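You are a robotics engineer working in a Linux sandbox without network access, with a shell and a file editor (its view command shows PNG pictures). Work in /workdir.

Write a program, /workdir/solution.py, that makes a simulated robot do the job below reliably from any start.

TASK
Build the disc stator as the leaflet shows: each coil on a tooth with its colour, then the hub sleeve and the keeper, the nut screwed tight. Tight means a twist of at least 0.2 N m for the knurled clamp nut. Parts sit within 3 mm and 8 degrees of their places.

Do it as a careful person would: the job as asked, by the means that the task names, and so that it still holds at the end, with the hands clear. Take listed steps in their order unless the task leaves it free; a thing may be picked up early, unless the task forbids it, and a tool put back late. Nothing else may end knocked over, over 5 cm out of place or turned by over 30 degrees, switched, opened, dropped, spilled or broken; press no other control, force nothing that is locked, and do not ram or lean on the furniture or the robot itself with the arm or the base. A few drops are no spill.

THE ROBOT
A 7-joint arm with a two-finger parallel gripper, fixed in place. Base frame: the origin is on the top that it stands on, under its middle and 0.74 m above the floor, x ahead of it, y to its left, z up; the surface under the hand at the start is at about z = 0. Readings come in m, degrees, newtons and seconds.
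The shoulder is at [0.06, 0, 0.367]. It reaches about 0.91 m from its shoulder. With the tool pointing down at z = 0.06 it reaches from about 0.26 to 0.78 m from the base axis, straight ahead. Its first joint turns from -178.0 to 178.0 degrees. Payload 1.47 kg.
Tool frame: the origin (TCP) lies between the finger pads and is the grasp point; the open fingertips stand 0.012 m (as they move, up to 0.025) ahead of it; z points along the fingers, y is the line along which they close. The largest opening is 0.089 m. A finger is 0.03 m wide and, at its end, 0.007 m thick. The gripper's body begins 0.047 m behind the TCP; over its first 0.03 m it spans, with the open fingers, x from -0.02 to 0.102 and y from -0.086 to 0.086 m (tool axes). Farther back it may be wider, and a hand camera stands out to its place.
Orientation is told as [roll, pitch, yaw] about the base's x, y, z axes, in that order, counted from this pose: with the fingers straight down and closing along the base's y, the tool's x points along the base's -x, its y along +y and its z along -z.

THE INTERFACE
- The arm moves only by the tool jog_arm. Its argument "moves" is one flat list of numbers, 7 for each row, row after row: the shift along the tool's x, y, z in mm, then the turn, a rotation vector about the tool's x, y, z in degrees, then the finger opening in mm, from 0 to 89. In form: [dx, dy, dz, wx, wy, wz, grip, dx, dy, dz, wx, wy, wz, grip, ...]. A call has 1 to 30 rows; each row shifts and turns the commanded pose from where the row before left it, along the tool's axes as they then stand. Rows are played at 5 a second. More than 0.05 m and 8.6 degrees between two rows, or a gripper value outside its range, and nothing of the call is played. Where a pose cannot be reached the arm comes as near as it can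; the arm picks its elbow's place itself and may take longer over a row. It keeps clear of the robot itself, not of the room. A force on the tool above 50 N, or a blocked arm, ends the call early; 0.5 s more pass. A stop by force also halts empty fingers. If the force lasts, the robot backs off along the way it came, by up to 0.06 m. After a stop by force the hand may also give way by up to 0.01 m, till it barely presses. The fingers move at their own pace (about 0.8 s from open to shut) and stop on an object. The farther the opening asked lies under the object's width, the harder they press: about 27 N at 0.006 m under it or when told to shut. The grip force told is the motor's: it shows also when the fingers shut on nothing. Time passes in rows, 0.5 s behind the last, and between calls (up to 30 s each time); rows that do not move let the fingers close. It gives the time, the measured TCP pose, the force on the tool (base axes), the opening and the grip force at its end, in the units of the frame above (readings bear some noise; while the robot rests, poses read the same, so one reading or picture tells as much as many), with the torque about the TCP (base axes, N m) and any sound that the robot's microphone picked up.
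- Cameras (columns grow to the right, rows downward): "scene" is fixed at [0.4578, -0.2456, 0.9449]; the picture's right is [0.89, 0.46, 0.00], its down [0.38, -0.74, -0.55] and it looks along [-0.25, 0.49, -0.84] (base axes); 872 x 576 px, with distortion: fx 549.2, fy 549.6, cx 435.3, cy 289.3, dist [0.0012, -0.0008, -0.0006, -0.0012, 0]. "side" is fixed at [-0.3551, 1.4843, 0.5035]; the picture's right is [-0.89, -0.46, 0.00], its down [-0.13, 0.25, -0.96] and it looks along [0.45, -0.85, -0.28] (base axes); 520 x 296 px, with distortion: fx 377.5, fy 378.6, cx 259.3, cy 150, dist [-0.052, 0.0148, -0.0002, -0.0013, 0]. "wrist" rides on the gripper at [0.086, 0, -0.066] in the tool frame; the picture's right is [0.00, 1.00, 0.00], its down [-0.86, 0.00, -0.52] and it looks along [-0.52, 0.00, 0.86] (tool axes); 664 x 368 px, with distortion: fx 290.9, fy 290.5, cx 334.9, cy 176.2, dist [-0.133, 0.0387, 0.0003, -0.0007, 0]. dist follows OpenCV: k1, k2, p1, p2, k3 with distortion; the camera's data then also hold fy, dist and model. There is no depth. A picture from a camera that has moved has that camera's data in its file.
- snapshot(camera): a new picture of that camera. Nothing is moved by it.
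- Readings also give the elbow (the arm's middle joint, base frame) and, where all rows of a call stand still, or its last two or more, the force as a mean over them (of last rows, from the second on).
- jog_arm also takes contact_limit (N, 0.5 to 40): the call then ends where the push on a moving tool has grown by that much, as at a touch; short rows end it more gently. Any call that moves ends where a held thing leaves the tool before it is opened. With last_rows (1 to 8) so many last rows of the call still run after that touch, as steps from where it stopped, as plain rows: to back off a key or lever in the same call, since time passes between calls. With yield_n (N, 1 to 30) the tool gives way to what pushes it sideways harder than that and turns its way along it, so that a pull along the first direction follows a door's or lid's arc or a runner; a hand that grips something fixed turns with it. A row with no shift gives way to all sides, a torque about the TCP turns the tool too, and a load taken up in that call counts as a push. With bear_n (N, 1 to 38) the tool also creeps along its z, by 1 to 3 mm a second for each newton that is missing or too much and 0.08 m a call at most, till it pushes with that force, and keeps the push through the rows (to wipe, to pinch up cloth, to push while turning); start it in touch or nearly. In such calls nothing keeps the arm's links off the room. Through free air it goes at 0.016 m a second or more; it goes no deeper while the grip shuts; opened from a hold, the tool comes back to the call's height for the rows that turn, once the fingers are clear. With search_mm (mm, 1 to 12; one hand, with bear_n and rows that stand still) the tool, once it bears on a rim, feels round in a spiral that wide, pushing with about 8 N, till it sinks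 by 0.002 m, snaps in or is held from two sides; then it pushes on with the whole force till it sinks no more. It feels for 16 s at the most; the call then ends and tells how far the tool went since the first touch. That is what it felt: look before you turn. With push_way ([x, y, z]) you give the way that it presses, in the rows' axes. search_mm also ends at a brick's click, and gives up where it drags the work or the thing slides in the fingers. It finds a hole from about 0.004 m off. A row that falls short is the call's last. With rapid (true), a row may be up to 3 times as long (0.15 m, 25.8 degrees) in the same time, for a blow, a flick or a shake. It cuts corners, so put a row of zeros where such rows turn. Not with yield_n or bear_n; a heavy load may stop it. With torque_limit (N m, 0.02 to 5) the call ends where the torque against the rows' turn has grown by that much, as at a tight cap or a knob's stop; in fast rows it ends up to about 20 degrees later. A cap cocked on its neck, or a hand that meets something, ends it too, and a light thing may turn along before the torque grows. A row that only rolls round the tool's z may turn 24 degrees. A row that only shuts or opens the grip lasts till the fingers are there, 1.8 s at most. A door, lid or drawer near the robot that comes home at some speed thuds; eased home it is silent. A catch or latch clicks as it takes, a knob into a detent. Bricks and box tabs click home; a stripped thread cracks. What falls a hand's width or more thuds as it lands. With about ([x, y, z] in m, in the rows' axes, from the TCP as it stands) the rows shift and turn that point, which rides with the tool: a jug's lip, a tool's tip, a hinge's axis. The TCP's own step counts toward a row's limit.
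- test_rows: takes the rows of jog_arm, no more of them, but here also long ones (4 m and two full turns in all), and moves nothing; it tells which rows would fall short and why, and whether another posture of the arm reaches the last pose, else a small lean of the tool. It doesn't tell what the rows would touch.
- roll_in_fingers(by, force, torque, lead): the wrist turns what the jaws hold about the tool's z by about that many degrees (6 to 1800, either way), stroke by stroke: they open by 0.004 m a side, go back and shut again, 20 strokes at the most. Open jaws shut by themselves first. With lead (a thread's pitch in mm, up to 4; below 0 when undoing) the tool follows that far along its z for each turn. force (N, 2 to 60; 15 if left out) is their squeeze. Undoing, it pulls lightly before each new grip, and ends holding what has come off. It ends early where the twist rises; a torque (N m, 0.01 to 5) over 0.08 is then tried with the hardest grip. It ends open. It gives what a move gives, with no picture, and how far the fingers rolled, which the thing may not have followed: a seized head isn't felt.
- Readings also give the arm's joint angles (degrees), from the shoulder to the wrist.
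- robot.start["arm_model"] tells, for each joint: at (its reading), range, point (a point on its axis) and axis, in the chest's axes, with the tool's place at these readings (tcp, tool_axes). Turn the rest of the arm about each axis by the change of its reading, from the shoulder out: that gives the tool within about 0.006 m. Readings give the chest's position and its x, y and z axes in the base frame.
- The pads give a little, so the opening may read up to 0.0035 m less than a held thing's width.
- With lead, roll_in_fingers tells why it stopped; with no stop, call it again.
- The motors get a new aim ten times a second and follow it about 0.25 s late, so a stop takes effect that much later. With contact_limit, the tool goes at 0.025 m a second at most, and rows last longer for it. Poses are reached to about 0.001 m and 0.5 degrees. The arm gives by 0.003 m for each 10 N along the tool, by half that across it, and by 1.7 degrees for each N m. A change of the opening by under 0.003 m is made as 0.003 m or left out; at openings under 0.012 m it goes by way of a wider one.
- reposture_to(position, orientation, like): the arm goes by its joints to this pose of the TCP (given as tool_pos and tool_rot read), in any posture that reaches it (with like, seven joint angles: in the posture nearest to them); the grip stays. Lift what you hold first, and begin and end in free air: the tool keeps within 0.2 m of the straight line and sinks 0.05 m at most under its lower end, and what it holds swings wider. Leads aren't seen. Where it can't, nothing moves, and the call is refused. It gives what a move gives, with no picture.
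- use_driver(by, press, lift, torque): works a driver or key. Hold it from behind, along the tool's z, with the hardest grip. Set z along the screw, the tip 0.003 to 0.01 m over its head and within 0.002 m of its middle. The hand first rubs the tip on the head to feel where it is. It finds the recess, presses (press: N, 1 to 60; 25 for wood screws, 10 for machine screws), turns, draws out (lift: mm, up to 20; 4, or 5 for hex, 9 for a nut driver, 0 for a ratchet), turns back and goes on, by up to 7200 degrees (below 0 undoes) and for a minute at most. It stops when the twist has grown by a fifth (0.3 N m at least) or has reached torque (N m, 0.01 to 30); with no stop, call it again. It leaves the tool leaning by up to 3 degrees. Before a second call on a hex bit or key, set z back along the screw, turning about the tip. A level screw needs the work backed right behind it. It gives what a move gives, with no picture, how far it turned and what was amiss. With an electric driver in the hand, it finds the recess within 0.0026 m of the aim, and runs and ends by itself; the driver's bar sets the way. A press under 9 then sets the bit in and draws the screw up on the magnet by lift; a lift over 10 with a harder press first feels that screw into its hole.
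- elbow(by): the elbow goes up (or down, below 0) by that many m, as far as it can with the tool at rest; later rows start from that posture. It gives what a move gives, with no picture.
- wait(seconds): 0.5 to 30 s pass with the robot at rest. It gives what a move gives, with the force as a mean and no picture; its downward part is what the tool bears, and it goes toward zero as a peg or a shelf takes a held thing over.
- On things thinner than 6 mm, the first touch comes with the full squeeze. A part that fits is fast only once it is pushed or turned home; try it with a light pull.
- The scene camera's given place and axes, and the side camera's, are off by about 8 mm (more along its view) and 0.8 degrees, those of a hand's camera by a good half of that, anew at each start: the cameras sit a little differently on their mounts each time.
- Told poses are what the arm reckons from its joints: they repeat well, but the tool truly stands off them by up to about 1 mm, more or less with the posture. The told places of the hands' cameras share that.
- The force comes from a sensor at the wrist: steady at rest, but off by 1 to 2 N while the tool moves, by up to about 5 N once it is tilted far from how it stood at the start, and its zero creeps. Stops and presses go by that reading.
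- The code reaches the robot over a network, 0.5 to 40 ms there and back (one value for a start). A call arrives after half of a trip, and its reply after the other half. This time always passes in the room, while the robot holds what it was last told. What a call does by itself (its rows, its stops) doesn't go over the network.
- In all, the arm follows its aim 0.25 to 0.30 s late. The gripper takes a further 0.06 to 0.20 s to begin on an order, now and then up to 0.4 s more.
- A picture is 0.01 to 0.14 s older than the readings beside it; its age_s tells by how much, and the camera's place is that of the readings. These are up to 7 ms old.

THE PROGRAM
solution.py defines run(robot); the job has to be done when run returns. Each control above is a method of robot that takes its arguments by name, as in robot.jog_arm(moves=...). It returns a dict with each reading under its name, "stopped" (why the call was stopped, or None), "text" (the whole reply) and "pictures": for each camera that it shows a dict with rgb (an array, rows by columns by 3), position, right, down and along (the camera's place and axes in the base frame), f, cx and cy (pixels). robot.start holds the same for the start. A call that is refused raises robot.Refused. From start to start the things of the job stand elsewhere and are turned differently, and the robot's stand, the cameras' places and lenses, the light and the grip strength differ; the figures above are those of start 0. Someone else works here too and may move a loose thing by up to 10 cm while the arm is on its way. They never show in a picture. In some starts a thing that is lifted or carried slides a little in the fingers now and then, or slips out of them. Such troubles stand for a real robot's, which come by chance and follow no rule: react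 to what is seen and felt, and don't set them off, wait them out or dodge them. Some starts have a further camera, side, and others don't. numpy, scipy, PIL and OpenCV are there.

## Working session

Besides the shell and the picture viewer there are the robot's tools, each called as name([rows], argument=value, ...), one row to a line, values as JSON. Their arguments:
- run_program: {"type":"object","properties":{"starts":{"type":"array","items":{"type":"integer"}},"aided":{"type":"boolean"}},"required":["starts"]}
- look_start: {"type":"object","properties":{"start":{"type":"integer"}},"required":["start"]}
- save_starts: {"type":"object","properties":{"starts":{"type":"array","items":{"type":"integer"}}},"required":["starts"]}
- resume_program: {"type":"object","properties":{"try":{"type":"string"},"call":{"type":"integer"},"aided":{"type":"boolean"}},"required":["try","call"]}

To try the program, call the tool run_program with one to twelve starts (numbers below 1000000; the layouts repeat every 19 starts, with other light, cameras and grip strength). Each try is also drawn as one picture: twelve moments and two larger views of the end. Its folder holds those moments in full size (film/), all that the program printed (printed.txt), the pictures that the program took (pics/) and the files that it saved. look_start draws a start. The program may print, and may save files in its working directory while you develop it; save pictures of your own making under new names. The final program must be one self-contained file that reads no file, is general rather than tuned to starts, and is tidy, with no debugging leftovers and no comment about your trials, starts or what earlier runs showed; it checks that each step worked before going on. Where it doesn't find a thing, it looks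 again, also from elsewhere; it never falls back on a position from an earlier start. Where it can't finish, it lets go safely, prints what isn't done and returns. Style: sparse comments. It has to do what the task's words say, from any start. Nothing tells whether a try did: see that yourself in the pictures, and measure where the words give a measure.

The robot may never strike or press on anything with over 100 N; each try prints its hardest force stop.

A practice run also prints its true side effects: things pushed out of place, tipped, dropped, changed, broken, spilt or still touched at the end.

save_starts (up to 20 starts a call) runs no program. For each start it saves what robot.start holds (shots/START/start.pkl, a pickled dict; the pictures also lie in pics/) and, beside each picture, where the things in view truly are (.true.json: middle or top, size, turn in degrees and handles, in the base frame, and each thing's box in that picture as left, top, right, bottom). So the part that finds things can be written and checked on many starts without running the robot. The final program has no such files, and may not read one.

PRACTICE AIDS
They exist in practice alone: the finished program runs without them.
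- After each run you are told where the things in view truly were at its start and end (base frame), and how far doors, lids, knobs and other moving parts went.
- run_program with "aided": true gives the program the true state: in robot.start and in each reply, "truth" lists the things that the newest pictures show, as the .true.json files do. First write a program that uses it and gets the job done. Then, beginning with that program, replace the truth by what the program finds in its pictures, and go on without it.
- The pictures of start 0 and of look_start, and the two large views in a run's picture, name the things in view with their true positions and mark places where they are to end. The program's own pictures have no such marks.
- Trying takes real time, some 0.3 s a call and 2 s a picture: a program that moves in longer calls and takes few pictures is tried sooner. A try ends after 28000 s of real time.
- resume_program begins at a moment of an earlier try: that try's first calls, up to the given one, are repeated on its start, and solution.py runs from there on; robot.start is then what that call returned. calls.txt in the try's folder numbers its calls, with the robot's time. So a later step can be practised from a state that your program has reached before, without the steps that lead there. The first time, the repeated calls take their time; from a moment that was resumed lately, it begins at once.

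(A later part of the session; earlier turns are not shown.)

View /workdir/v/m0.png

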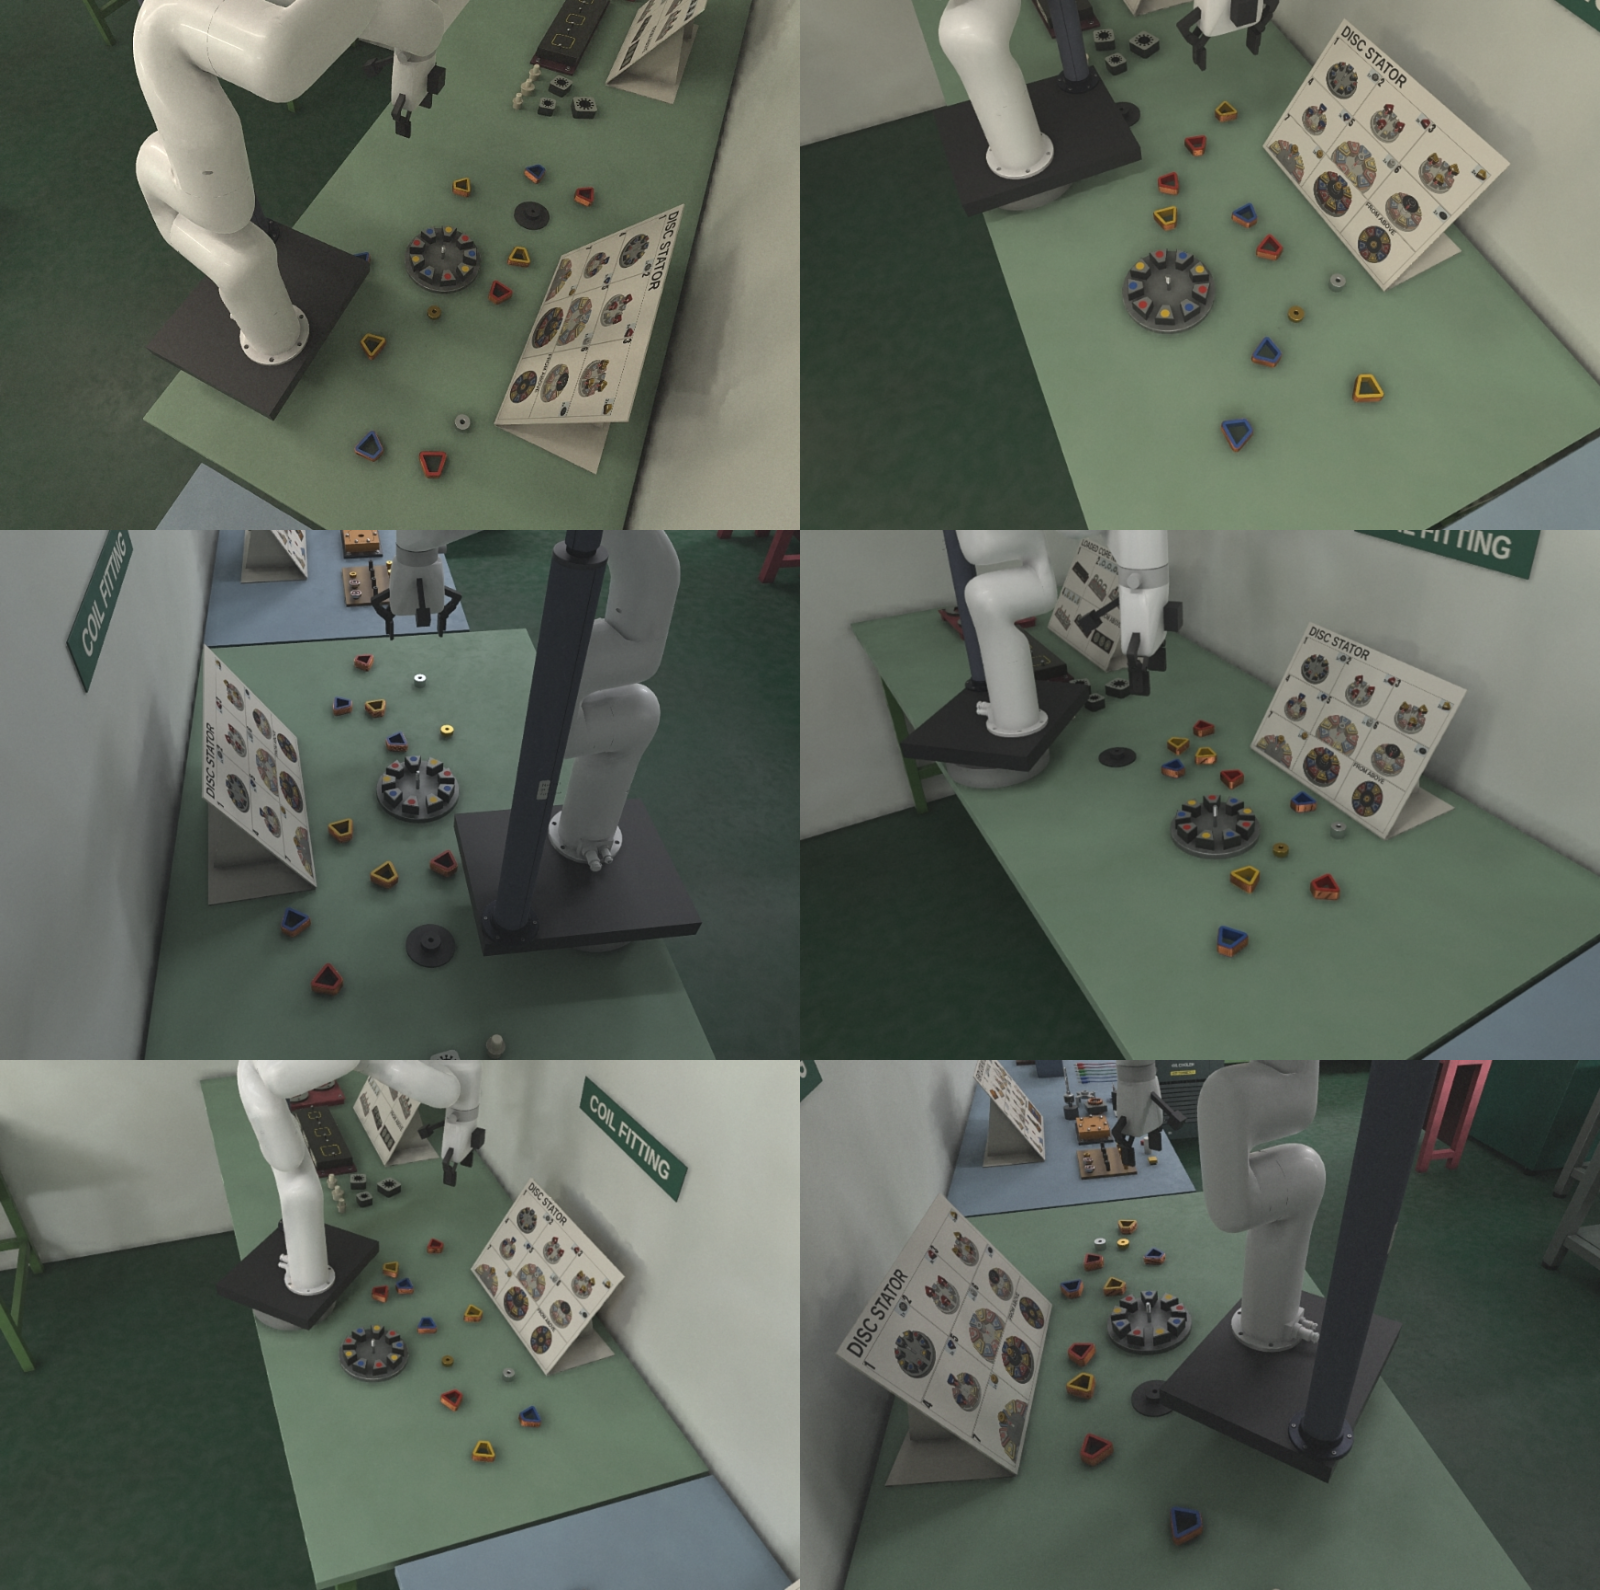

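View /workdir/v/m1.png

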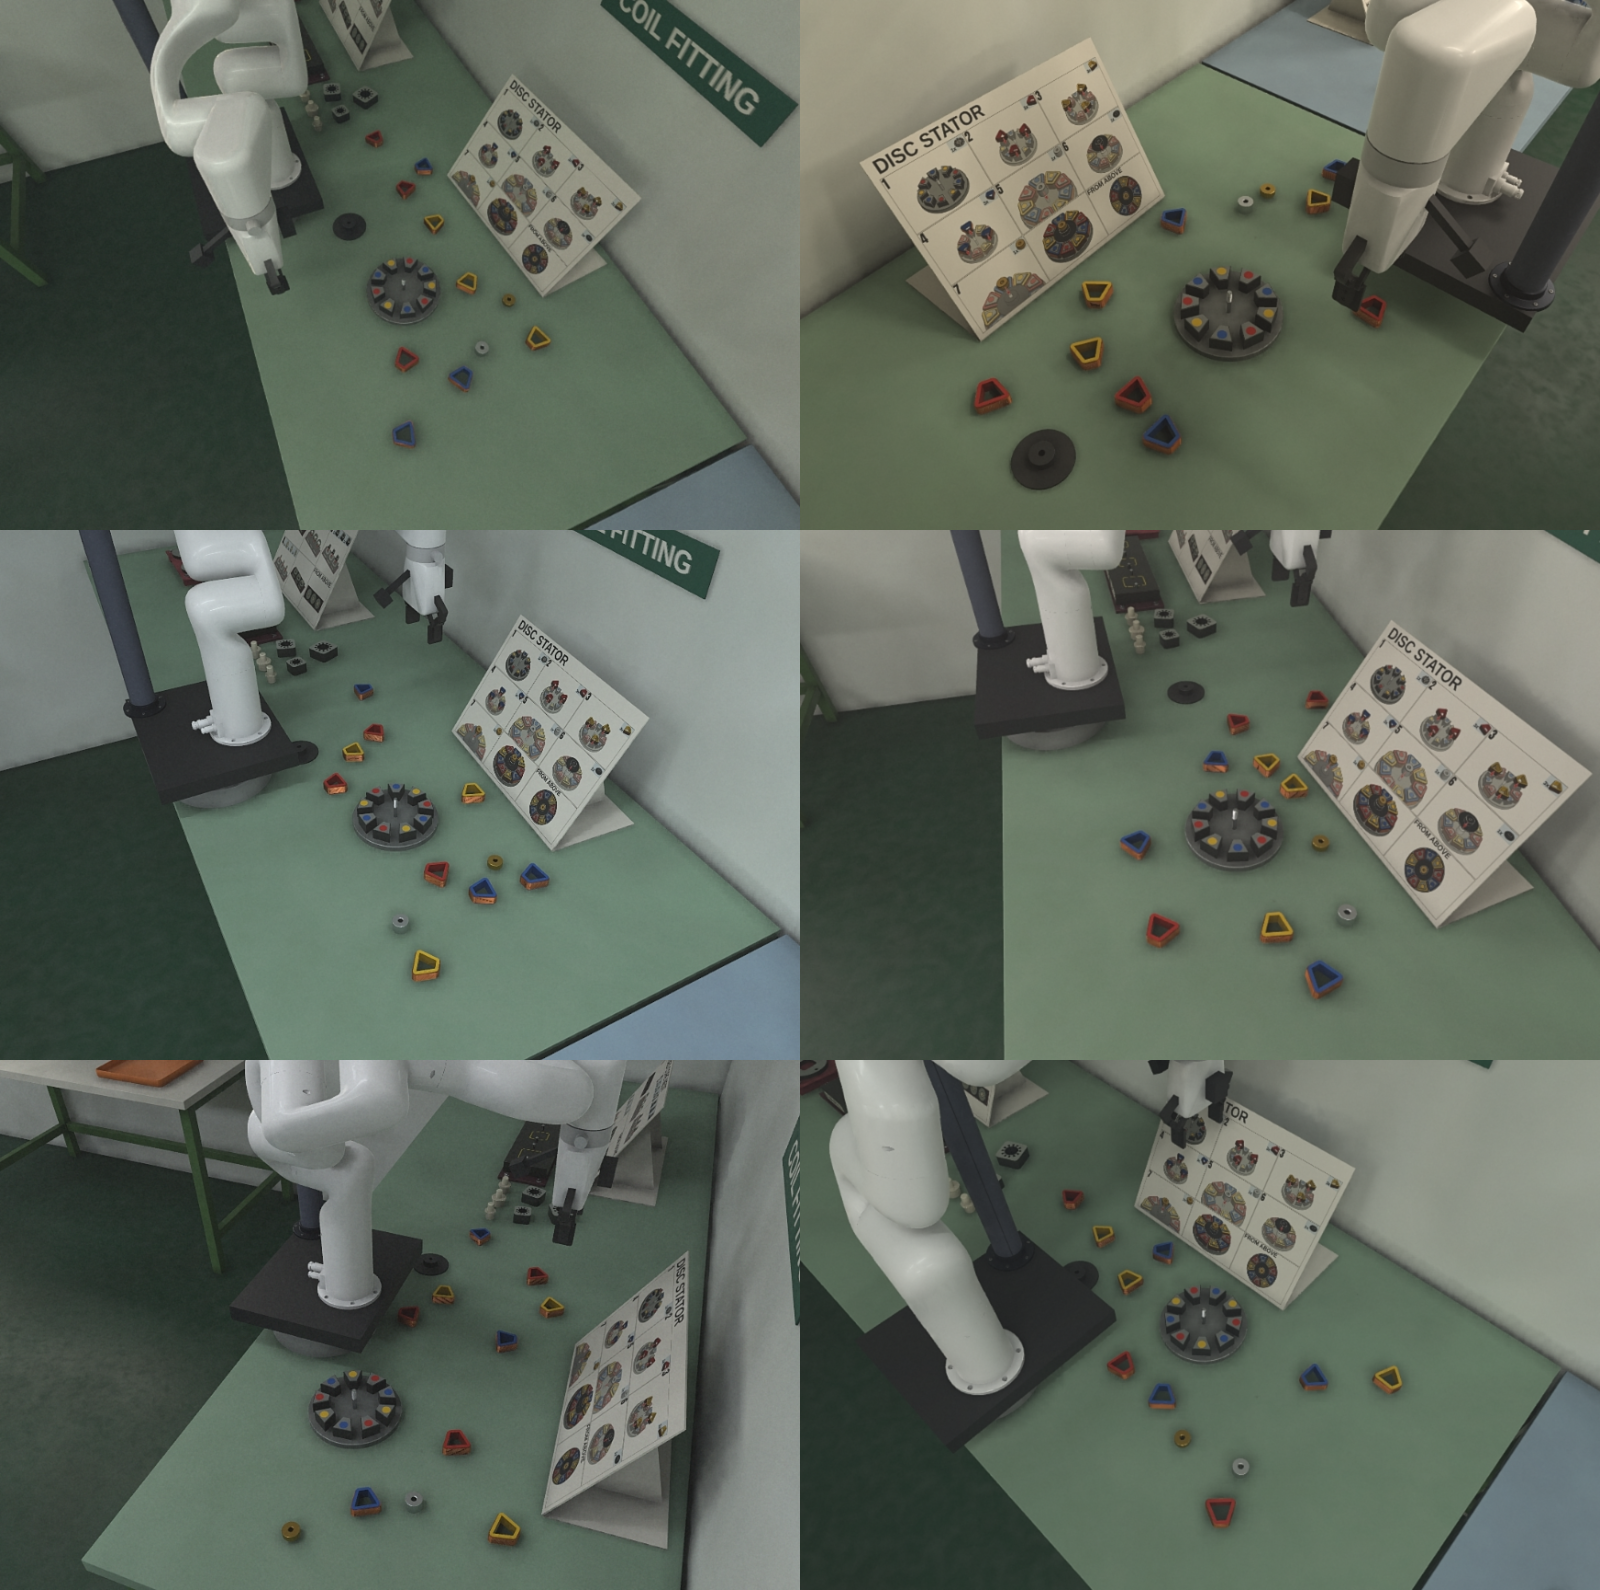

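View /workdir/v/m2.png

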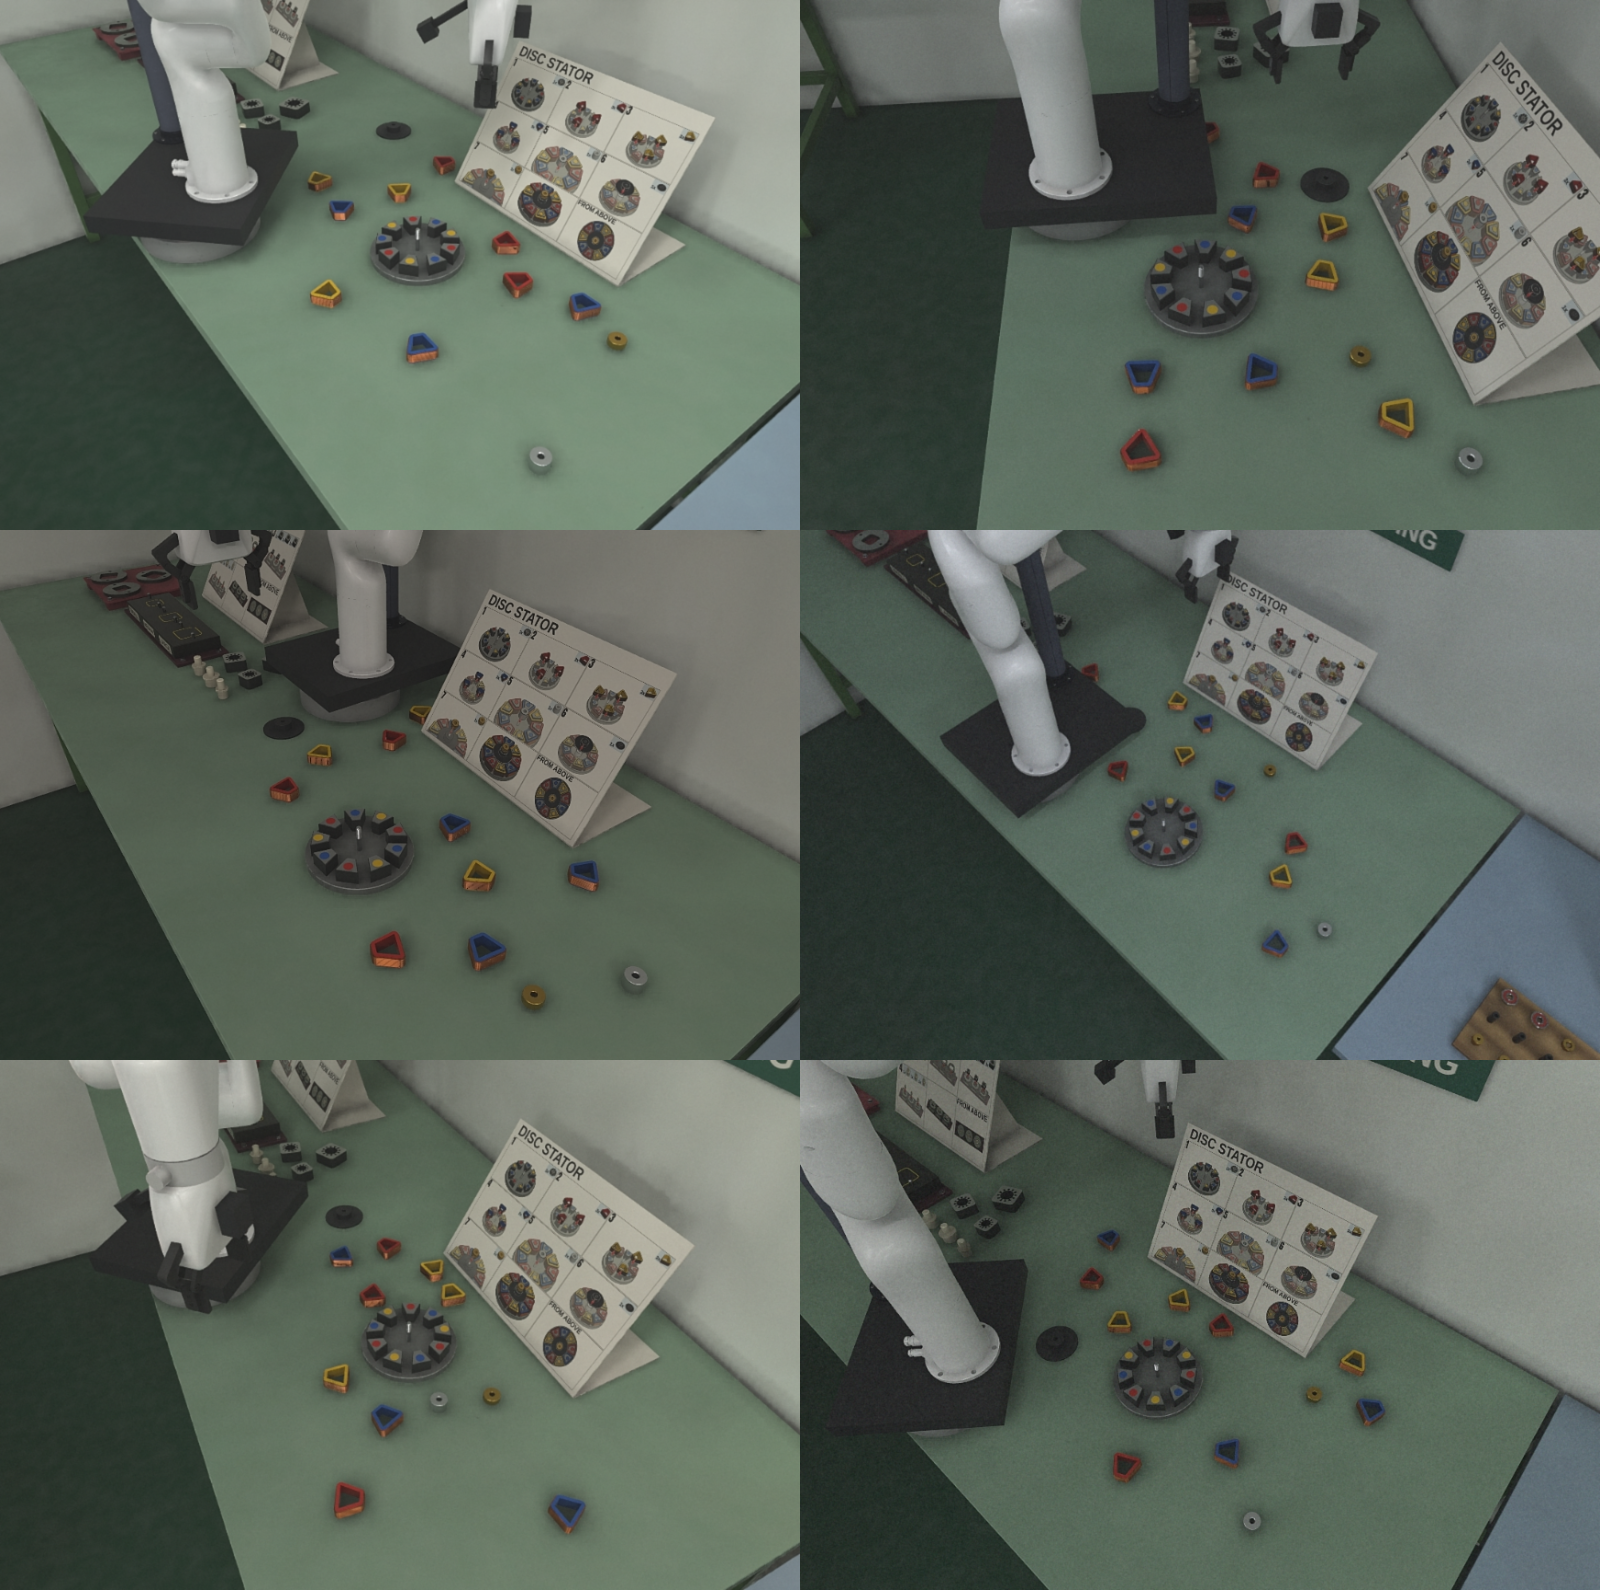

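```bash
cd /workdir; python3 -c "
import cv2,numpy as np
a=cv2.imread('shots/7/pics/000_scene.png')[30:390,50:420]
b=cv2.imread('shots/13/pics/000_scene.png')[220:520,330:720]
a=cv2.resize(a,None,fx=2.6,fy=2.6,interpolation=cv2.INTER_CUBIC)
b=cv2.resize(b,None,fx=2.6,fy=2.6,interpolation=cv2.INTER_CUBIC)
h=max(a.shape[0],b.shape[0])
o=np.zeros((h,a.shape[1]+b.shape[1],3),np.uint8);o[:a.shape[0],:a.shape[1]]=a;o[:b.shape[0],a.shape[1]:]=b
cv2.imwrite('v/a.png',np.clip(o*1.4,0,255).astype(np.uint8))
"; grep -E "stator disc|leaflet|small|^[0-9]" v/summ.txt | cut -c1-130
```

```text
0 [0.1044, 0.4851, 0.253] [0.0, 0.0, -0.1] [79.2, 8.2, 5.8, 119.9, -1.0, 52.0, -94.4] [0.0, 0.0001, 0.367] {'scene': ((576, 872), 
     toothed stator disc [0.246, 0.348, 0.029] [0.17, 0.17, 0.058] -87.0 0 r=0.43 az=55 ['sc', 'wr', 'si']
1 [0.1999, 0.3609, 0.3124] [0.0, 0.0, 0.0] [61.4, -14.9, 6.9, 134.9, 2.0, 60.0, -112.8] [-0.0001, 0.0, 0.367] {'scene': ((576, 872
     toothed stator disc [0.405, 0.155, 0.029] [0.17, 0.17, 0.058] -99.0 0 r=0.43 az=21 ['sc', 'wr', 'si']
     leaflet [0.358, 0.599, 0.133] [0.42, 0.193, 0.265] 3.0 0 r=0.70 az=59 ['sc', 'wr', 'si']
2 [0.4749, 0.2446, 0.2733] [0.0, 0.0, -0.1] [9.1, 6.0, 22.0, 119.5, -2.8, 54.9, -147.3] [0.0001, -0.0, 0.367] {'scene': ((576, 872
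     toothed stator disc [0.3, 0.259, 0.029] [0.17, 0.17, 0.058] 11.0 0 r=0.40 az=41 ['sc', 'wr', 'si']
     leaflet [0.279, 0.584, 0.133] [0.42, 0.193, 0.265] 4.0 0 r=0.65 az=64 ['sc', 'wr', 'si']
3 [0.4165, -0.2011, 0.3272] [0.1, -0.1, -0.1] [-37.4, -11.5, 7.4, 129.0, 1.8, 62.3, 149.1] [-0.0001, -0.0, 0.367] {'scene': ((576,
     toothed stator disc [0.518, -0.156, 0.029] [0.17, 0.17, 0.058] -43.0 0 r=0.54 az=-17 ['sc', 'wr', 'si']
4 [0.3171, 0.3019, 0.3231] [0.0, 0.0, 0.0] [43.3, -13.6, 5.9, 131.9, 1.6, 61.7, -131.8] [0.0001, 0.0, 0.367] {'scene': ((576, 872)
     toothed stator disc [0.283, -0.075, 0.029] [0.17, 0.17, 0.058] 42.0 0 r=0.29 az=-15 ['sc', 'wr', 'si']
     leaflet [0.582, 0.271, 0.133] [0.42, 0.193, 0.265] -41.0 0 r=0.64 az=25 ['sc', 'wr', 'si']
5 [0.4816, -0.2309, 0.2435] [0.0, 0.0, 0.0] [-25.4, 7.9, -3.4, 122.0, 0.6, 50.2, 150.9] [0.0002, -0.0001, 0.3671] {'scene': ((576,
     toothed stator disc [0.311, 0.007, 0.029] [0.17, 0.17, 0.058] -45.0 0 r=0.31 az=1 ['sc', 'wr', 'si']
6 [-0.0063, -0.3745, 0.2609] [0.0, 0.0, 0.0] [-104.9, -12.1, 4.8, 141.4, 1.3, 50.7, 79.0] [0.0002, -0.0002, 0.3671] {'scene': ((57
     toothed stator disc [0.242, -0.377, 0.029] [0.17, 0.17, 0.058] -95.0 0 r=0.45 az=-57 ['sc', 'wr', 'si']
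7 [0.0258, 0.4427, 0.2778] [0.1, 0.0, 0.1] [87.5, -1.6, 6.9, 127.3, 0.2, 54.2, -85.9] [-0.0001, 0.0001, 0.367] {'scene': ((576, 87
     toothed stator disc [0.234, 0.413, 0.029] [0.17, 0.17, 0.058] -112.0 0 r=0.47 az=60 ['sc', 'wr', 'si']
8 [0.4605, -0.0487, 0.2619] [0.0, 0.0, 0.0] [-95.4, -52.0, 75.9, 132.5, 52.6, 74.0, 132.6] [0.0, -0.0, 0.3668] {'scene': ((576, 87
     toothed stator disc [0.272, -0.298, 0.029] [0.17, 0.17, 0.058] -168.0 0 r=0.40 az=-48 ['sc', 'wr', 'si']
     leaflet [0.604, -0.303, 0.133] [0.42, 0.193, 0.265] -93.0 0 r=0.68 az=-27 ['sc', 'wr', 'si']
9 [0.4418, -0.1391, 0.3057] [0.1, -0.1, -0.1] [-108.6, -53.1, 70.4, 128.0, 49.9, 80.9, 120.2] [0.0, 0.0, 0.367] {'scene': ((576, 8
     toothed stator disc [0.28, -0.403, 0.029] [0.17, 0.17, 0.058] -92.0 0 r=0.49 az=-55 ['sc', 'wr', 'si']
     leaflet [0.583, -0.437, 0.133] [0.42, 0.193, 0.265] -80.0 0 r=0.73 az=-37 ['sc', 'wr', 'si']
10 [0.453, 0.0296, 0.3285] [0.0, 0.0, -0.1] [82.2, -41.1, -64.2, 129.1, -37.7, 75.4, -144.0] [-0.0001, 0.0, 0.367] {'scene': ((576
     toothed stator disc [0.159, -0.212, 0.029] [0.17, 0.17, 0.058] 166.0 0 r=0.27 az=-53 ['sc', 'wr', 'si']
     leaflet [0.609, -0.097, 0.133] [0.42, 0.193, 0.265] -87.0 0 r=0.62 az=-9 ['sc', 'wr', 'si']
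11 [0.0439, 0.5297, 0.2609] [0.0, 0.0, 0.0] [85.7, 15.2, 6.5, 109.1, -2.1, 55.8, -86.8] [-0.0003, 0.0, 0.367] {'scene': ((576, 872
     toothed stator disc [0.231, 0.348, 0.029] [0.17, 0.17, 0.058] 0.0 0 r=0.42 az=56 ['sc', 'wr', 'si']
     leaflet [0.11, 0.574, 0.133] [0.42, 0.193, 0.265] 1.0 0 r=0.58 az=79 ['sc', 'wr', 'si']
12 [0.5152, 0.015, 0.304] [0.0, 0.0, -0.1] [-83.4, 35.7, 97.6, 120.0, -37.9, 70.2, -149.2] [0.0, -0.0001, 0.3671] {'scene': ((576,
     toothed stator disc [0.417, -0.028, 0.029] [0.17, 0.17, 0.058] -45.0 0 r=0.42 az=-4 ['sc', 'wr', 'si']
     leaflet [0.681, 0.145, 0.133] [0.42, 0.193, 0.265] -45.0 0 r=0.70 az=12 ['sc', 'wr', 'si']
13 [0.0396, 0.358, 0.2457] [-0.1, 0.0, 0.0] [87.1, -14.8, 6.1, 146.7, 2.1, 48.2, -88.4] [0.0001, -0.0001, 0.3669] {'scene': ((576,
     toothed stator disc [0.231, 0.184, 0.029] [0.17, 0.17, 0.058] 179.0 0 r=0.30 az=39 ['sc', 'wr', 'si']
     leaflet [0.239, 0.6, 0.133] [0.42, 0.193, 0.265] 5.0 0 r=0.65 az=68 ['sc', 'wr', 'si']
     small bore guide [-0.31, 0.218, 0.022] [0.028, 0.028, 0.044] 0.0 0 r=0.38 az=145 ['sc', 'wr', 'si']
     small square core [-0.333, 0.295, 0.013] [0.042, 0.042, 0.026] 10.0 0 r=0.44 az=138 ['sc', 'wr', 'si']
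14 [0.1814, -0.3146, 0.3504] [0.0, 0.0, 0.0] [-73.9, -27.0, 4.3, 138.6, 2.1, 68.3, 109.2] [-0.0, -0.0001, 0.367] {'scene': ((576, 
     toothed stator disc [0.446, -0.26, 0.029] [0.17, 0.17, 0.058] 163.0 0 r=0.52 az=-30 ['sc', 'wr', 'si']
15 [0.135, 0.4362, 0.341] [0.0, 0.0, 0.0] [73.5, -5.6, 6.5, 120.8, 0.7, 64.8, -100.3] [0.0, 0.0001, 0.3669] {'scene': ((576, 872),
     toothed stator disc [0.35, 0.085, 0.029] [0.17, 0.17, 0.058] -67.0 0 r=0.36 az=14 ['sc', 'wr', 'si']
     leaflet [0.268, 0.536, 0.133] [0.42, 0.193, 0.265] 3.0 0 r=0.60 az=63 ['sc', 'wr', 'si']
16 [0.284, -0.3015, 0.3157] [0.0, 0.0, 0.1] [-59.6, -17.4, 5.7, 136.5, 1.9, 60.8, 124.9] [-0.0, 0.0001, 0.367] {'scene': ((576, 87
     toothed stator disc [0.453, -0.064, 0.029] [0.17, 0.17, 0.058] -45.0 0 r=0.46 az=-8 ['sc', 'wr', 'si']
17 [0.4355, 0.3089, 0.345] [0.0, 0.0, 0.0] [32.3, 2.5, 7.2, 111.0, -0.4, 66.5, -140.3] [0.0001, 0.0, 0.3669] {'scene': ((576, 872)
     toothed stator disc [0.393, -0.019, 0.029] [0.17, 0.17, 0.058] -44.0 0 r=0.39 az=-3 ['sc', 'wr', 'si']
     leaflet [0.596, 0.219, 0.133] [0.42, 0.193, 0.265] -44.0 0 r=0.63 az=20 ['sc', 'wr', 'si']
18 [0.0422, -0.526, 0.2532] [0.0, 0.0, 0.0] [-86.8, 15.1, -5.5, 110.6, 1.8, 54.4, 86.9] [0.0, -0.0, 0.3669] {'scene': ((576, 872),
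     toothed stator disc [0.236, -0.207, 0.029] [0.17, 0.17, 0.058] -88.0 0 r=0.31 az=-41 ['sc', 'wr', 'si']
```

View /workdir/v/a.png

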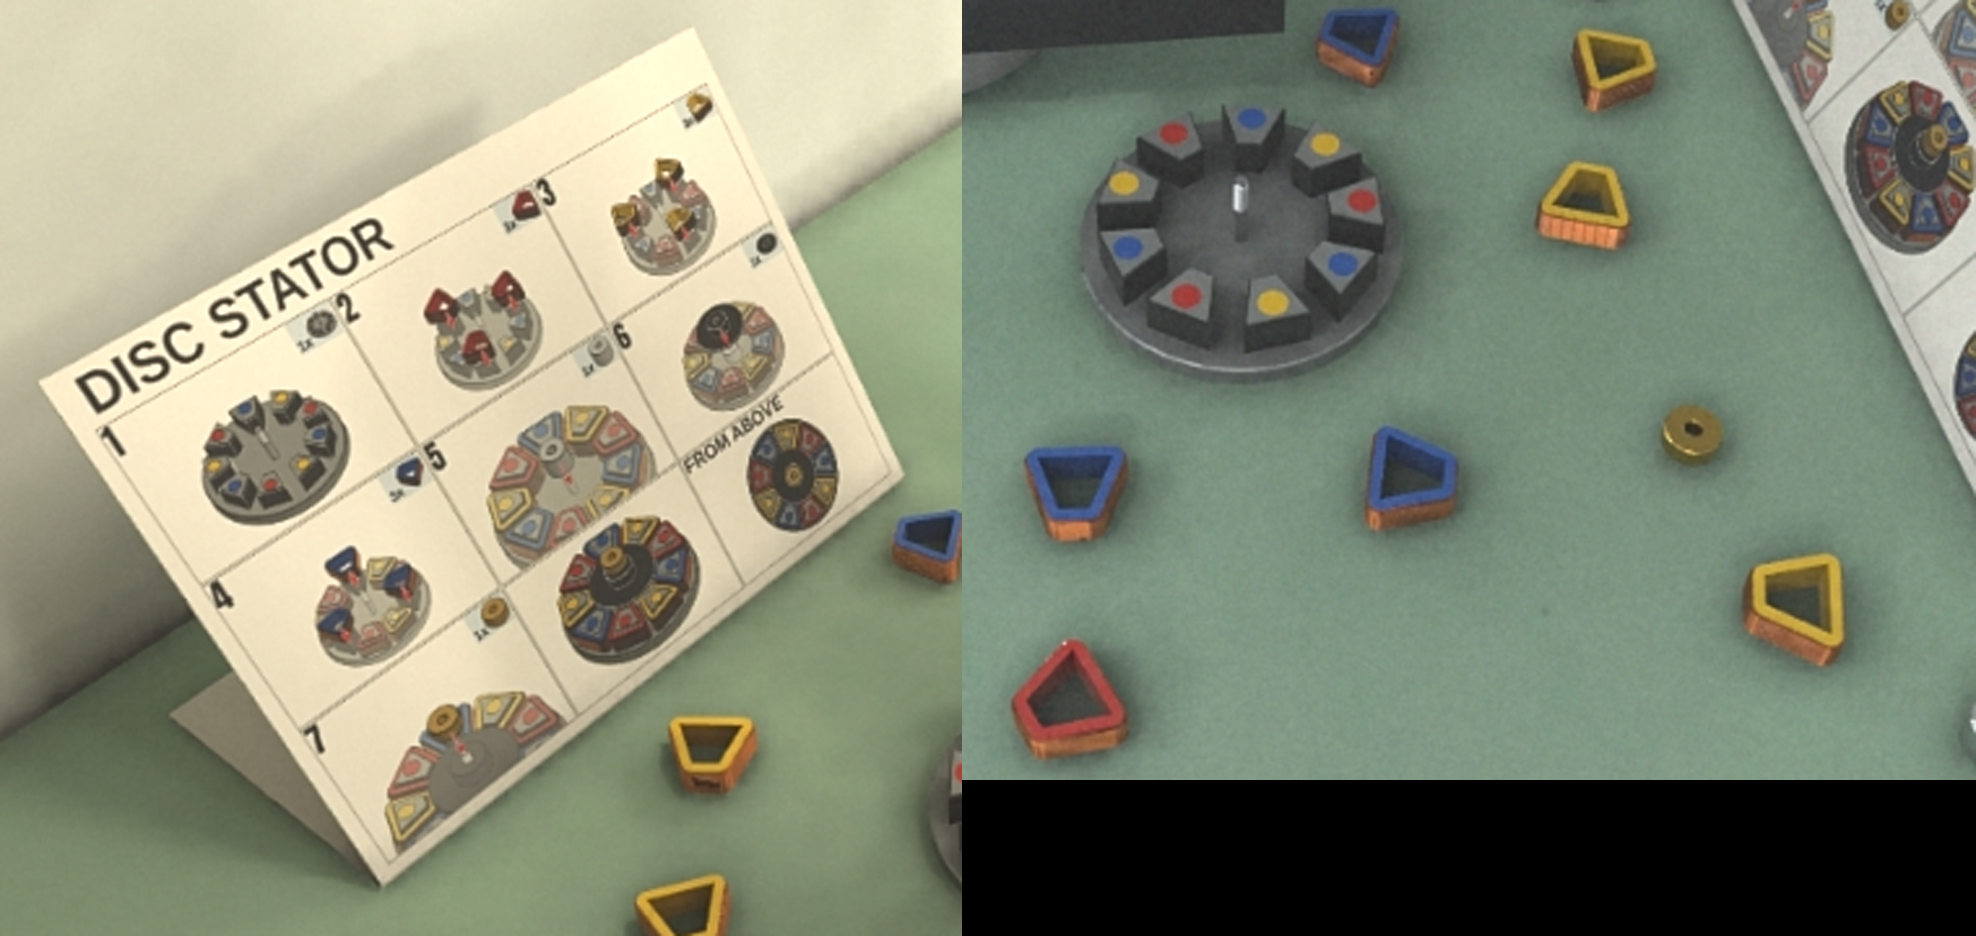

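```bash
cd /workdir; cat > dev/base.py <<'E'
import time, pickle, os
import numpy as np, cv2
from scipy.spatial.transform import Rotation as Rot
R0=np.diag([-1.,1,-1])
def rot_of(rpy): return Rot.from_euler('xyz',rpy,degrees=True).as_matrix()@R0
def down(yaw): return rot_of([0,0,yaw])
class Arm:
    def __init__(s,robot):
        s.r=robot; s.take(robot.start); s.grip=89
    def take(s,d):
        s.d=d; s.p=np.array(d['tool_pos']); s.R=rot_of(d['tool_rot']); return d
    def rows(s,p,R,grip,step=0.045,ang=8):
        rv=Rot.from_matrix(s.R.T@R).as_rotvec()
        n=max(1,int(np.ceil(max(np.linalg.norm(p-s.p)/step,np.degrees(np.linalg.norm(rv))/ang))))
        out=[];Rk=s.R
        for i in range(n):
            out+=list(Rk.T@(p-s.p)/n*1000)+list(np.degrees(rv)/n)+[grip]
            Rk=Rk@Rot.from_rotvec(rv/n).as_matrix()
        return [float(x) for x in out]
    def go(s,p,R=None,grip=None,step=0.045,**k):
        if grip is not None: s.grip=grip
        if R is None: R=s.R
        p=np.array(p,float); t=time.time()
        d=s.take(s.r.jog_arm(moves=s.rows(p,R,s.grip,step),**k))
        print('go',np.round(p,4),'err',np.round((s.p-p)*1000,1),np.round(np.degrees(Rot.from_matrix(s.R@R.T).as_rotvec()),2),'F',d['ft_force'],d['moment'],'w',d['grip_width'],d['grip_force'],d['stopped'],'t',d['time_s'],'%.1f'%(time.time()-t),d['joint angles'])
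        return d
def save(name,d):
    pickle.dump({k:({c:{a:b for a,b in dict(p).items()} for c,p in v.items()} if k=='pictures' else v) for k,v in d.items()},open(name+'.pkl','wb'))
E
cat dev/base.py > solution.py; cat >> solution.py <<'E'
def run(robot):
    print([x for x in dir(robot) if not x.startswith('_')])
    a=Arm(robot)
    T={}
    for t in robot.start['truth']: T.setdefault(t['name'],[]).append(t)
    print(robot.start['truth'][0])
    c=np.array(T['toothed stator disc'][0]['centre']); c[2]=0
    d=a.go(c+[0,0,0.2],down(0))
    print(d['text']); print(d.keys(), d['pictures'].keys(), type(d['pictures']))
    k=0
    for yaw,off,z in [(0,0,0.2),(0,0,0.12),(0,0.04,0.09),(60,0,0.12),(120,0,0.12),(120,0.06,0.12),(180,0,0.12)]:
        R=down(yaw)
        d=a.go(c+[0,0,z]-R[:,0]*off,R)
        t=time.time(); d=robot.snapshot(camera='wrist'); print('snap',time.time()-t, d['time_s'], d['tool_pos'], d['tool_rot'])
        save('s%d'%k,d);k+=1
    print(d['text']); print(d.keys())
    d=robot.test_rows(moves=[0,500,0,0,0,0,89]); print(d)
E
```

```text
(no output)
```

run_program(starts=[7], aided=true)

```text
start 7: the program crashed; ended at 2 s after 3 calls; force stops 0; side effects: none; picture: runs/002_start7/film.png
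truly, at the start (base frame, m): toothed stator disc middle [0.234, 0.413, 0.029], turned -112.0 degrees; red coil middle [0.241, 0.614, 0.01], turned -2.0 degrees; yellow coil middle [0.262, 0.11, 0.01], turned 30.0 degrees; blue coil middle [0.17, 0.634, 0.01], turned -2.0 degrees; red coil middle [0.064, 0.266, 0.01], turned 87.0 degrees; yellow coil middle [0.416, 0.518, 0.01], turned -51.0 degrees; blue coil middle [0.283, 0.011, 0.01], turned 101.0 degrees; red coil middle [0.4, 0.74, 0.01], turned 154.0 degrees; yellow coil middle [0.343, 0.606, 0.01], turned -33.0 degrees; blue coil middle [0.434, 0.312, 0.01], turned -148.0 degrees; hub sleeve middle [0.359, 0.2, 0.01], turned -160.0 degrees; coil keeper middle [0.275, 0.756, 0.009], turned -62.0 degrees; knurled clamp nut middle [0.351, 0.143, 0.008], turned 122.0 degrees
truly, at the end (base frame, m): toothed stator disc middle [0.234, 0.413, 0.029], turned -112.0 degrees; red coil middle [0.241, 0.614, 0.01], turned -2.0 degrees; yellow coil middle [0.262, 0.11, 0.01], turned 30.0 degrees; blue coil middle [0.17, 0.634, 0.01], turned -2.0 degrees; red coil middle [0.064, 0.266, 0.01], turned 87.0 degrees; yellow coil middle [0.416, 0.518, 0.01], turned -51.0 degrees; blue coil middle [0.283, 0.011, 0.01], turned 101.0 degrees; red coil middle [0.4, 0.74, 0.01], turned 154.0 degrees; yellow coil middle [0.343, 0.606, 0.01], turned -33.0 degrees; blue coil middle [0.434, 0.312, 0.01], turned -148.0 degrees; hub sleeve middle [0.359, 0.2, 0.01], turned -160.0 degrees; coil keeper middle [0.275, 0.756, 0.009], turned -62.0 degrees; knurled clamp nut middle [0.351, 0.143, 0.008], turned 122.0 degrees; leaflet middle [0.586, 0.48, 0.133], turned -90.0 degrees
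['Refused', 'start']
{'name': 'toothed stator disc', 'centre': [0.234, 0.413, 0.029], 'size': [0.17, 0.17, 0.058], 'yaw': -112.0, 'tilt': 0, 'foot_top_z': [0.0, 0.058]}
go [0.234 0.413 0.2  ] err [ 0.4  0.3 -0.8] [-0.   0.1  0.2] F [0.1, -0.3, -0.2] [0.05, -0.01, 0.0] w 0.0887 0.0 None t 1.6 0.7 [71.0, 7.0, -4.0, 131.6, 0.9, 41.5, -113.8]
time_s: 1.6
tool_pos: [0.2344, 0.4133, 0.1992]
tool_rot: [0.0, 0.1, 0.2]
ft_force: [0.1, -0.3, -0.2]
moment: [0.05, -0.01, 0.0]
grip_width: 0.0887
grip_force: 0.0
joint angles: [71.0, 7.0, -4.0, 131.6, 0.9, 41.5, -113.8]
elbow: [0.092, 0.082, 0.651]
joints allow a turn about the tool's z of: [290.0, -60.0]
chest position: [-0.0001, 0.0001, 0.367]
chest axes: [[1.0, -0.0001, 0.0], [0.0001, 1.0, 0.0], [0.0, 0.0, 1.0]]
dict_keys(['stopped', 'text', 'time_s', 'tool_pos', 'tool_rot', 'ft_force', 'moment', 'grip_width', 'grip_force', 'joint angles', 'elbow', "joints allow a turn about the tool's z of", 'chest position', 'chest axes', 'truth', 'pictures']) dict_keys([]) <class 'dict'>
go [0.234 0.413 0.2  ] err [-0.6 -0.6  0.4] [0.1 0.  0.2] F [0.0, -0.1, 0.2] [0.01, -0.01, 0.0] w 0.0887 0.1 None t 2.4 0.4 [71.2, 6.6, -4.0, 131.8, 0.7, 41.5, -113.5]
Traceback (most recent call last):
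  File "solution.py", line 42, in run
    t=time.time(); d=robot.snapshot(camera='wrist'); print('snap',time.time()-t, d['time_s'], d['tool_pos'], d['tool_rot'])
                                                                                 ~^^^^^^^^^^
KeyError: 'time_s'
```

```bash
cd /workdir; cat dev/base.py > solution.py; cat >> solution.py <<'E'
def run(robot):
    a=Arm(robot)
    T={}
    for t in robot.start['truth']: T.setdefault(t['name'],[]).append(t)
    c=np.array(T['toothed stator disc'][0]['centre']); c[2]=0
    d=a.go(c+[0,0,0.2],down(0))
    k=0
    for yaw,off,z in [(0,0,0.2),(0,0,0.12),(0,0.04,0.09),(60,0,0.12),(120,0,0.12),(120,0.06,0.12),(180,0,0.12)]:
        R=down(yaw)
        d=a.go(c+[0,0,z]-R[:,0]*off,R)
        t=time.time(); e=robot.snapshot(camera='wrist'); print('snap',time.time()-t)
        save('s%d'%k,{**d,**e});k+=1
    print(e['text']); print(e.keys(), {a:b for a,b in e['pictures']['wrist'].items() if a!='rgb'})
    d=robot.test_rows(moves=[0,500,0,0,0,0,89]); print(d)
    d=robot.test_rows(moves=[-500,0,0,0,0,0,89]); print(d)
    d=robot.test_rows(moves=[500,0,0,0,0,0,89]); print(d)
    for i in range(4):
        d=a.take(robot.jog_arm(moves=[0,0,0,0,0,0,89])); print(d['time_s'],d['tool_pos'],d['tool_rot'])
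    for i in range(4):
        d=a.take(robot.jog_arm(moves=[0.3,0,0,0,0,0.2,89])); print(d['time_s'],d['tool_pos'],d['tool_rot'])
    for i in range(4):
        d=a.take(robot.jog_arm(moves=[-0.3,0,0,0,0,-0.2,89])); print(d['time_s'],d['tool_pos'],d['tool_rot'])
    for i in range(2):
        d=a.take(robot.wait(seconds=0.5)); print(d['time_s'],d['tool_pos'],d['tool_rot'])
    a.go(c+[0,0,0.12],down(90))
    e=robot.snapshot(camera='scene'); save('sc',{**a.d,**e})
    a.go(c+[0,0,0.12],down(0),0)
    e=robot.snapshot(camera='scene'); save('sc2',{**a.d,**e})
    e=robot.snapshot(camera='wrist'); save('w0',{**a.d,**e})
E
```

```text
(no output)
```

run_program(starts=[7], aided=true)

```text
start 7: the program ran to its end; ended at 30 s after 37 calls; force stops 0; side effects: none; picture: runs/003_start7/film.png
truly, at the start (base frame, m): toothed stator disc middle [0.234, 0.413, 0.029], turned -112.0 degrees; red coil middle [0.241, 0.614, 0.01], turned -2.0 degrees; yellow coil middle [0.262, 0.11, 0.01], turned 30.0 degrees; blue coil middle [0.17, 0.634, 0.01], turned -2.0 degrees; red coil middle [0.064, 0.266, 0.01], turned 87.0 degrees; yellow coil middle [0.416, 0.518, 0.01], turned -51.0 degrees; blue coil middle [0.283, 0.011, 0.01], turned 101.0 degrees; red coil middle [0.4, 0.74, 0.01], turned 154.0 degrees; yellow coil middle [0.343, 0.606, 0.01], turned -33.0 degrees; blue coil middle [0.434, 0.312, 0.01], turned -148.0 degrees; hub sleeve middle [0.359, 0.2, 0.01], turned -160.0 degrees; coil keeper middle [0.275, 0.756, 0.009], turned -62.0 degrees; knurled clamp nut middle [0.351, 0.143, 0.008], turned 122.0 degrees
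truly, at the end (base frame, m): toothed stator disc middle [0.234, 0.413, 0.029], turned -112.0 degrees; red coil middle [0.241, 0.614, 0.01], turned -2.0 degrees; yellow coil middle [0.262, 0.11, 0.01], turned 30.0 degrees; blue coil middle [0.17, 0.634, 0.01], turned -2.0 degrees; red coil middle [0.064, 0.266, 0.01], turned 87.0 degrees; yellow coil middle [0.416, 0.518, 0.01], turned -51.0 degrees; blue coil middle [0.283, 0.011, 0.01], turned 101.0 degrees; red coil middle [0.4, 0.74, 0.01], turned 154.0 degrees; yellow coil middle [0.343, 0.606, 0.01], turned -33.0 degrees; blue coil middle [0.434, 0.312, 0.01], turned -148.0 degrees; hub sleeve middle [0.359, 0.2, 0.01], turned -160.0 degrees; coil keeper middle [0.275, 0.756, 0.009], turned -62.0 degrees; knurled clamp nut middle [0.351, 0.143, 0.008], turned 122.0 degrees; leaflet middle [0.586, 0.48, 0.133], turned -90.0 degrees
ize': [0.042, 0.048, 0.02], 'yaw': -2.0, 'tilt': 0, 'foot_top_z': [0.0, 0.02]}, {'name': 'red coil', 'centre': [0.064, 0.266, 0.01], 'size': [0.042, 0.048, 0.02], 'yaw': 87.0, 'tilt': 0, 'foot_top_z': [0.0, 0.02]}, {'name': 'yellow coil', 'centre': [0.416, 0.518, 0.01], 'size': [0.042, 0.048, 0.02], 'yaw': -51.0, 'tilt': 0, 'foot_top_z': [0.0, 0.02]}, {'name': 'blue coil', 'centre': [0.283, 0.011, 0.01], 'size': [0.042, 0.048, 0.02], 'yaw': 101.0, 'tilt': 0, 'foot_top_z': [0.0, 0.02]}, {'name': 'red coil', 'centre': [0.4, 0.74, 0.01], 'size': [0.042, 0.048, 0.02], 'yaw': 154.0, 'tilt': 0, 'foot_top_z': [0.0, 0.02]}, {'name': 'yellow coil', 'centre': [0.343, 0.606, 0.01], 'size': [0.042, 0.048, 0.02], 'yaw': -33.0, 'tilt': 0, 'foot_top_z': [0.0, 0.02]}, {'name': 'blue coil', 'centre': [0.434, 0.312, 0.01], 'size': [0.042, 0.048, 0.02], 'yaw': -148.0, 'tilt': 0, 'foot_top_z': [0.0, 0.02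]}, {'name': 'hub sleeve', 'centre': [0.359, 0.2, 0.01], 'size': [0.028, 0.028, 0.02], 'yaw': -160.0, 'tilt': 0, 'foot_top_z': [0.0, 0.02]}, {'name': 'coil keeper', 'centre': [0.275, 0.756, 0.009], 'size': [0.084, 0.084, 0.018], 'yaw': -62.0, 'tilt': 0, 'foot_top_z': [0.0, 0.018]}, {'name': 'knurled clamp nut', 'centre': [0.351, 0.143, 0.008], 'size': [0.028, 0.028, 0.016], 'yaw': 122.0, 'tilt': 0, 'foot_top_z': [0.0, 0.016]}, {'name': 'leaflet', 'centre': [0.586, 0.48, 0.133], 'size': [0.42, 0.193, 0.265], 'yaw': -90.0, 'tilt': 0, 'foot_top_z': [0.0, 0.265]}], 'pictures': {}}
14.2 [0.23, 0.4182, 0.1195] [0.3, -0.2, 113.0]
15.0 [0.23, 0.4182, 0.1195] [0.3, -0.2, 113.0]
15.8 [0.23, 0.4182, 0.1195] [0.3, -0.2, 113.0]
16.6 [0.23, 0.4182, 0.1195] [0.3, -0.2, 113.0]
17.3 [0.23, 0.4182, 0.1195] [0.3, -0.2, 113.0]
18.1 [0.23, 0.4182, 0.1195] [0.3, -0.2, 113.0]
18.9 [0.2305, 0.4173, 0.1195] [0.3, -0.2, 112.5]
19.7 [0.2305, 0.4173, 0.1195] [0.3, -0.2, 112.5]
20.5 [0.2305, 0.4173, 0.1195] [0.3, -0.2, 112.5]
21.3 [0.2305, 0.4173, 0.1195] [0.3, -0.2, 112.5]
22.1 [0.2302, 0.4183, 0.1195] [0.3, -0.2, 113.0]
22.9 [0.2301, 0.4183, 0.1195] [0.3, -0.2, 113.0]
23.9 [0.2301, 0.4183, 0.1195] [0.3, -0.2, 113.0]
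24.9 [0.2301, 0.4183, 0.1195] [0.3, -0.2, 113.0]
go [0.234 0.413 0.12 ] err [0.4 0.5 0.7] [-0.1 -0.2  0.2] F [-0.1, 0.1, -0.1] [0.0, -0.01, 0.0] w 0.0887 0.1 None t 26.1 0.6 [-8.8, 88.7, 89.6, 126.3, -89.3, 89.1, -152.8]
go [0.234 0.413 0.12 ] err [ 0.8  0.7 -1.2] [-0.1 -0.1  0.1] F [-0.2, -0.2, 0.2] [0.04, -0.03, 0.0] w 0.0 22.7 None t 29.9 1.7 [-8.9, 88.0, 89.1, 126.2, -89.0, 88.2, -62.8]
```

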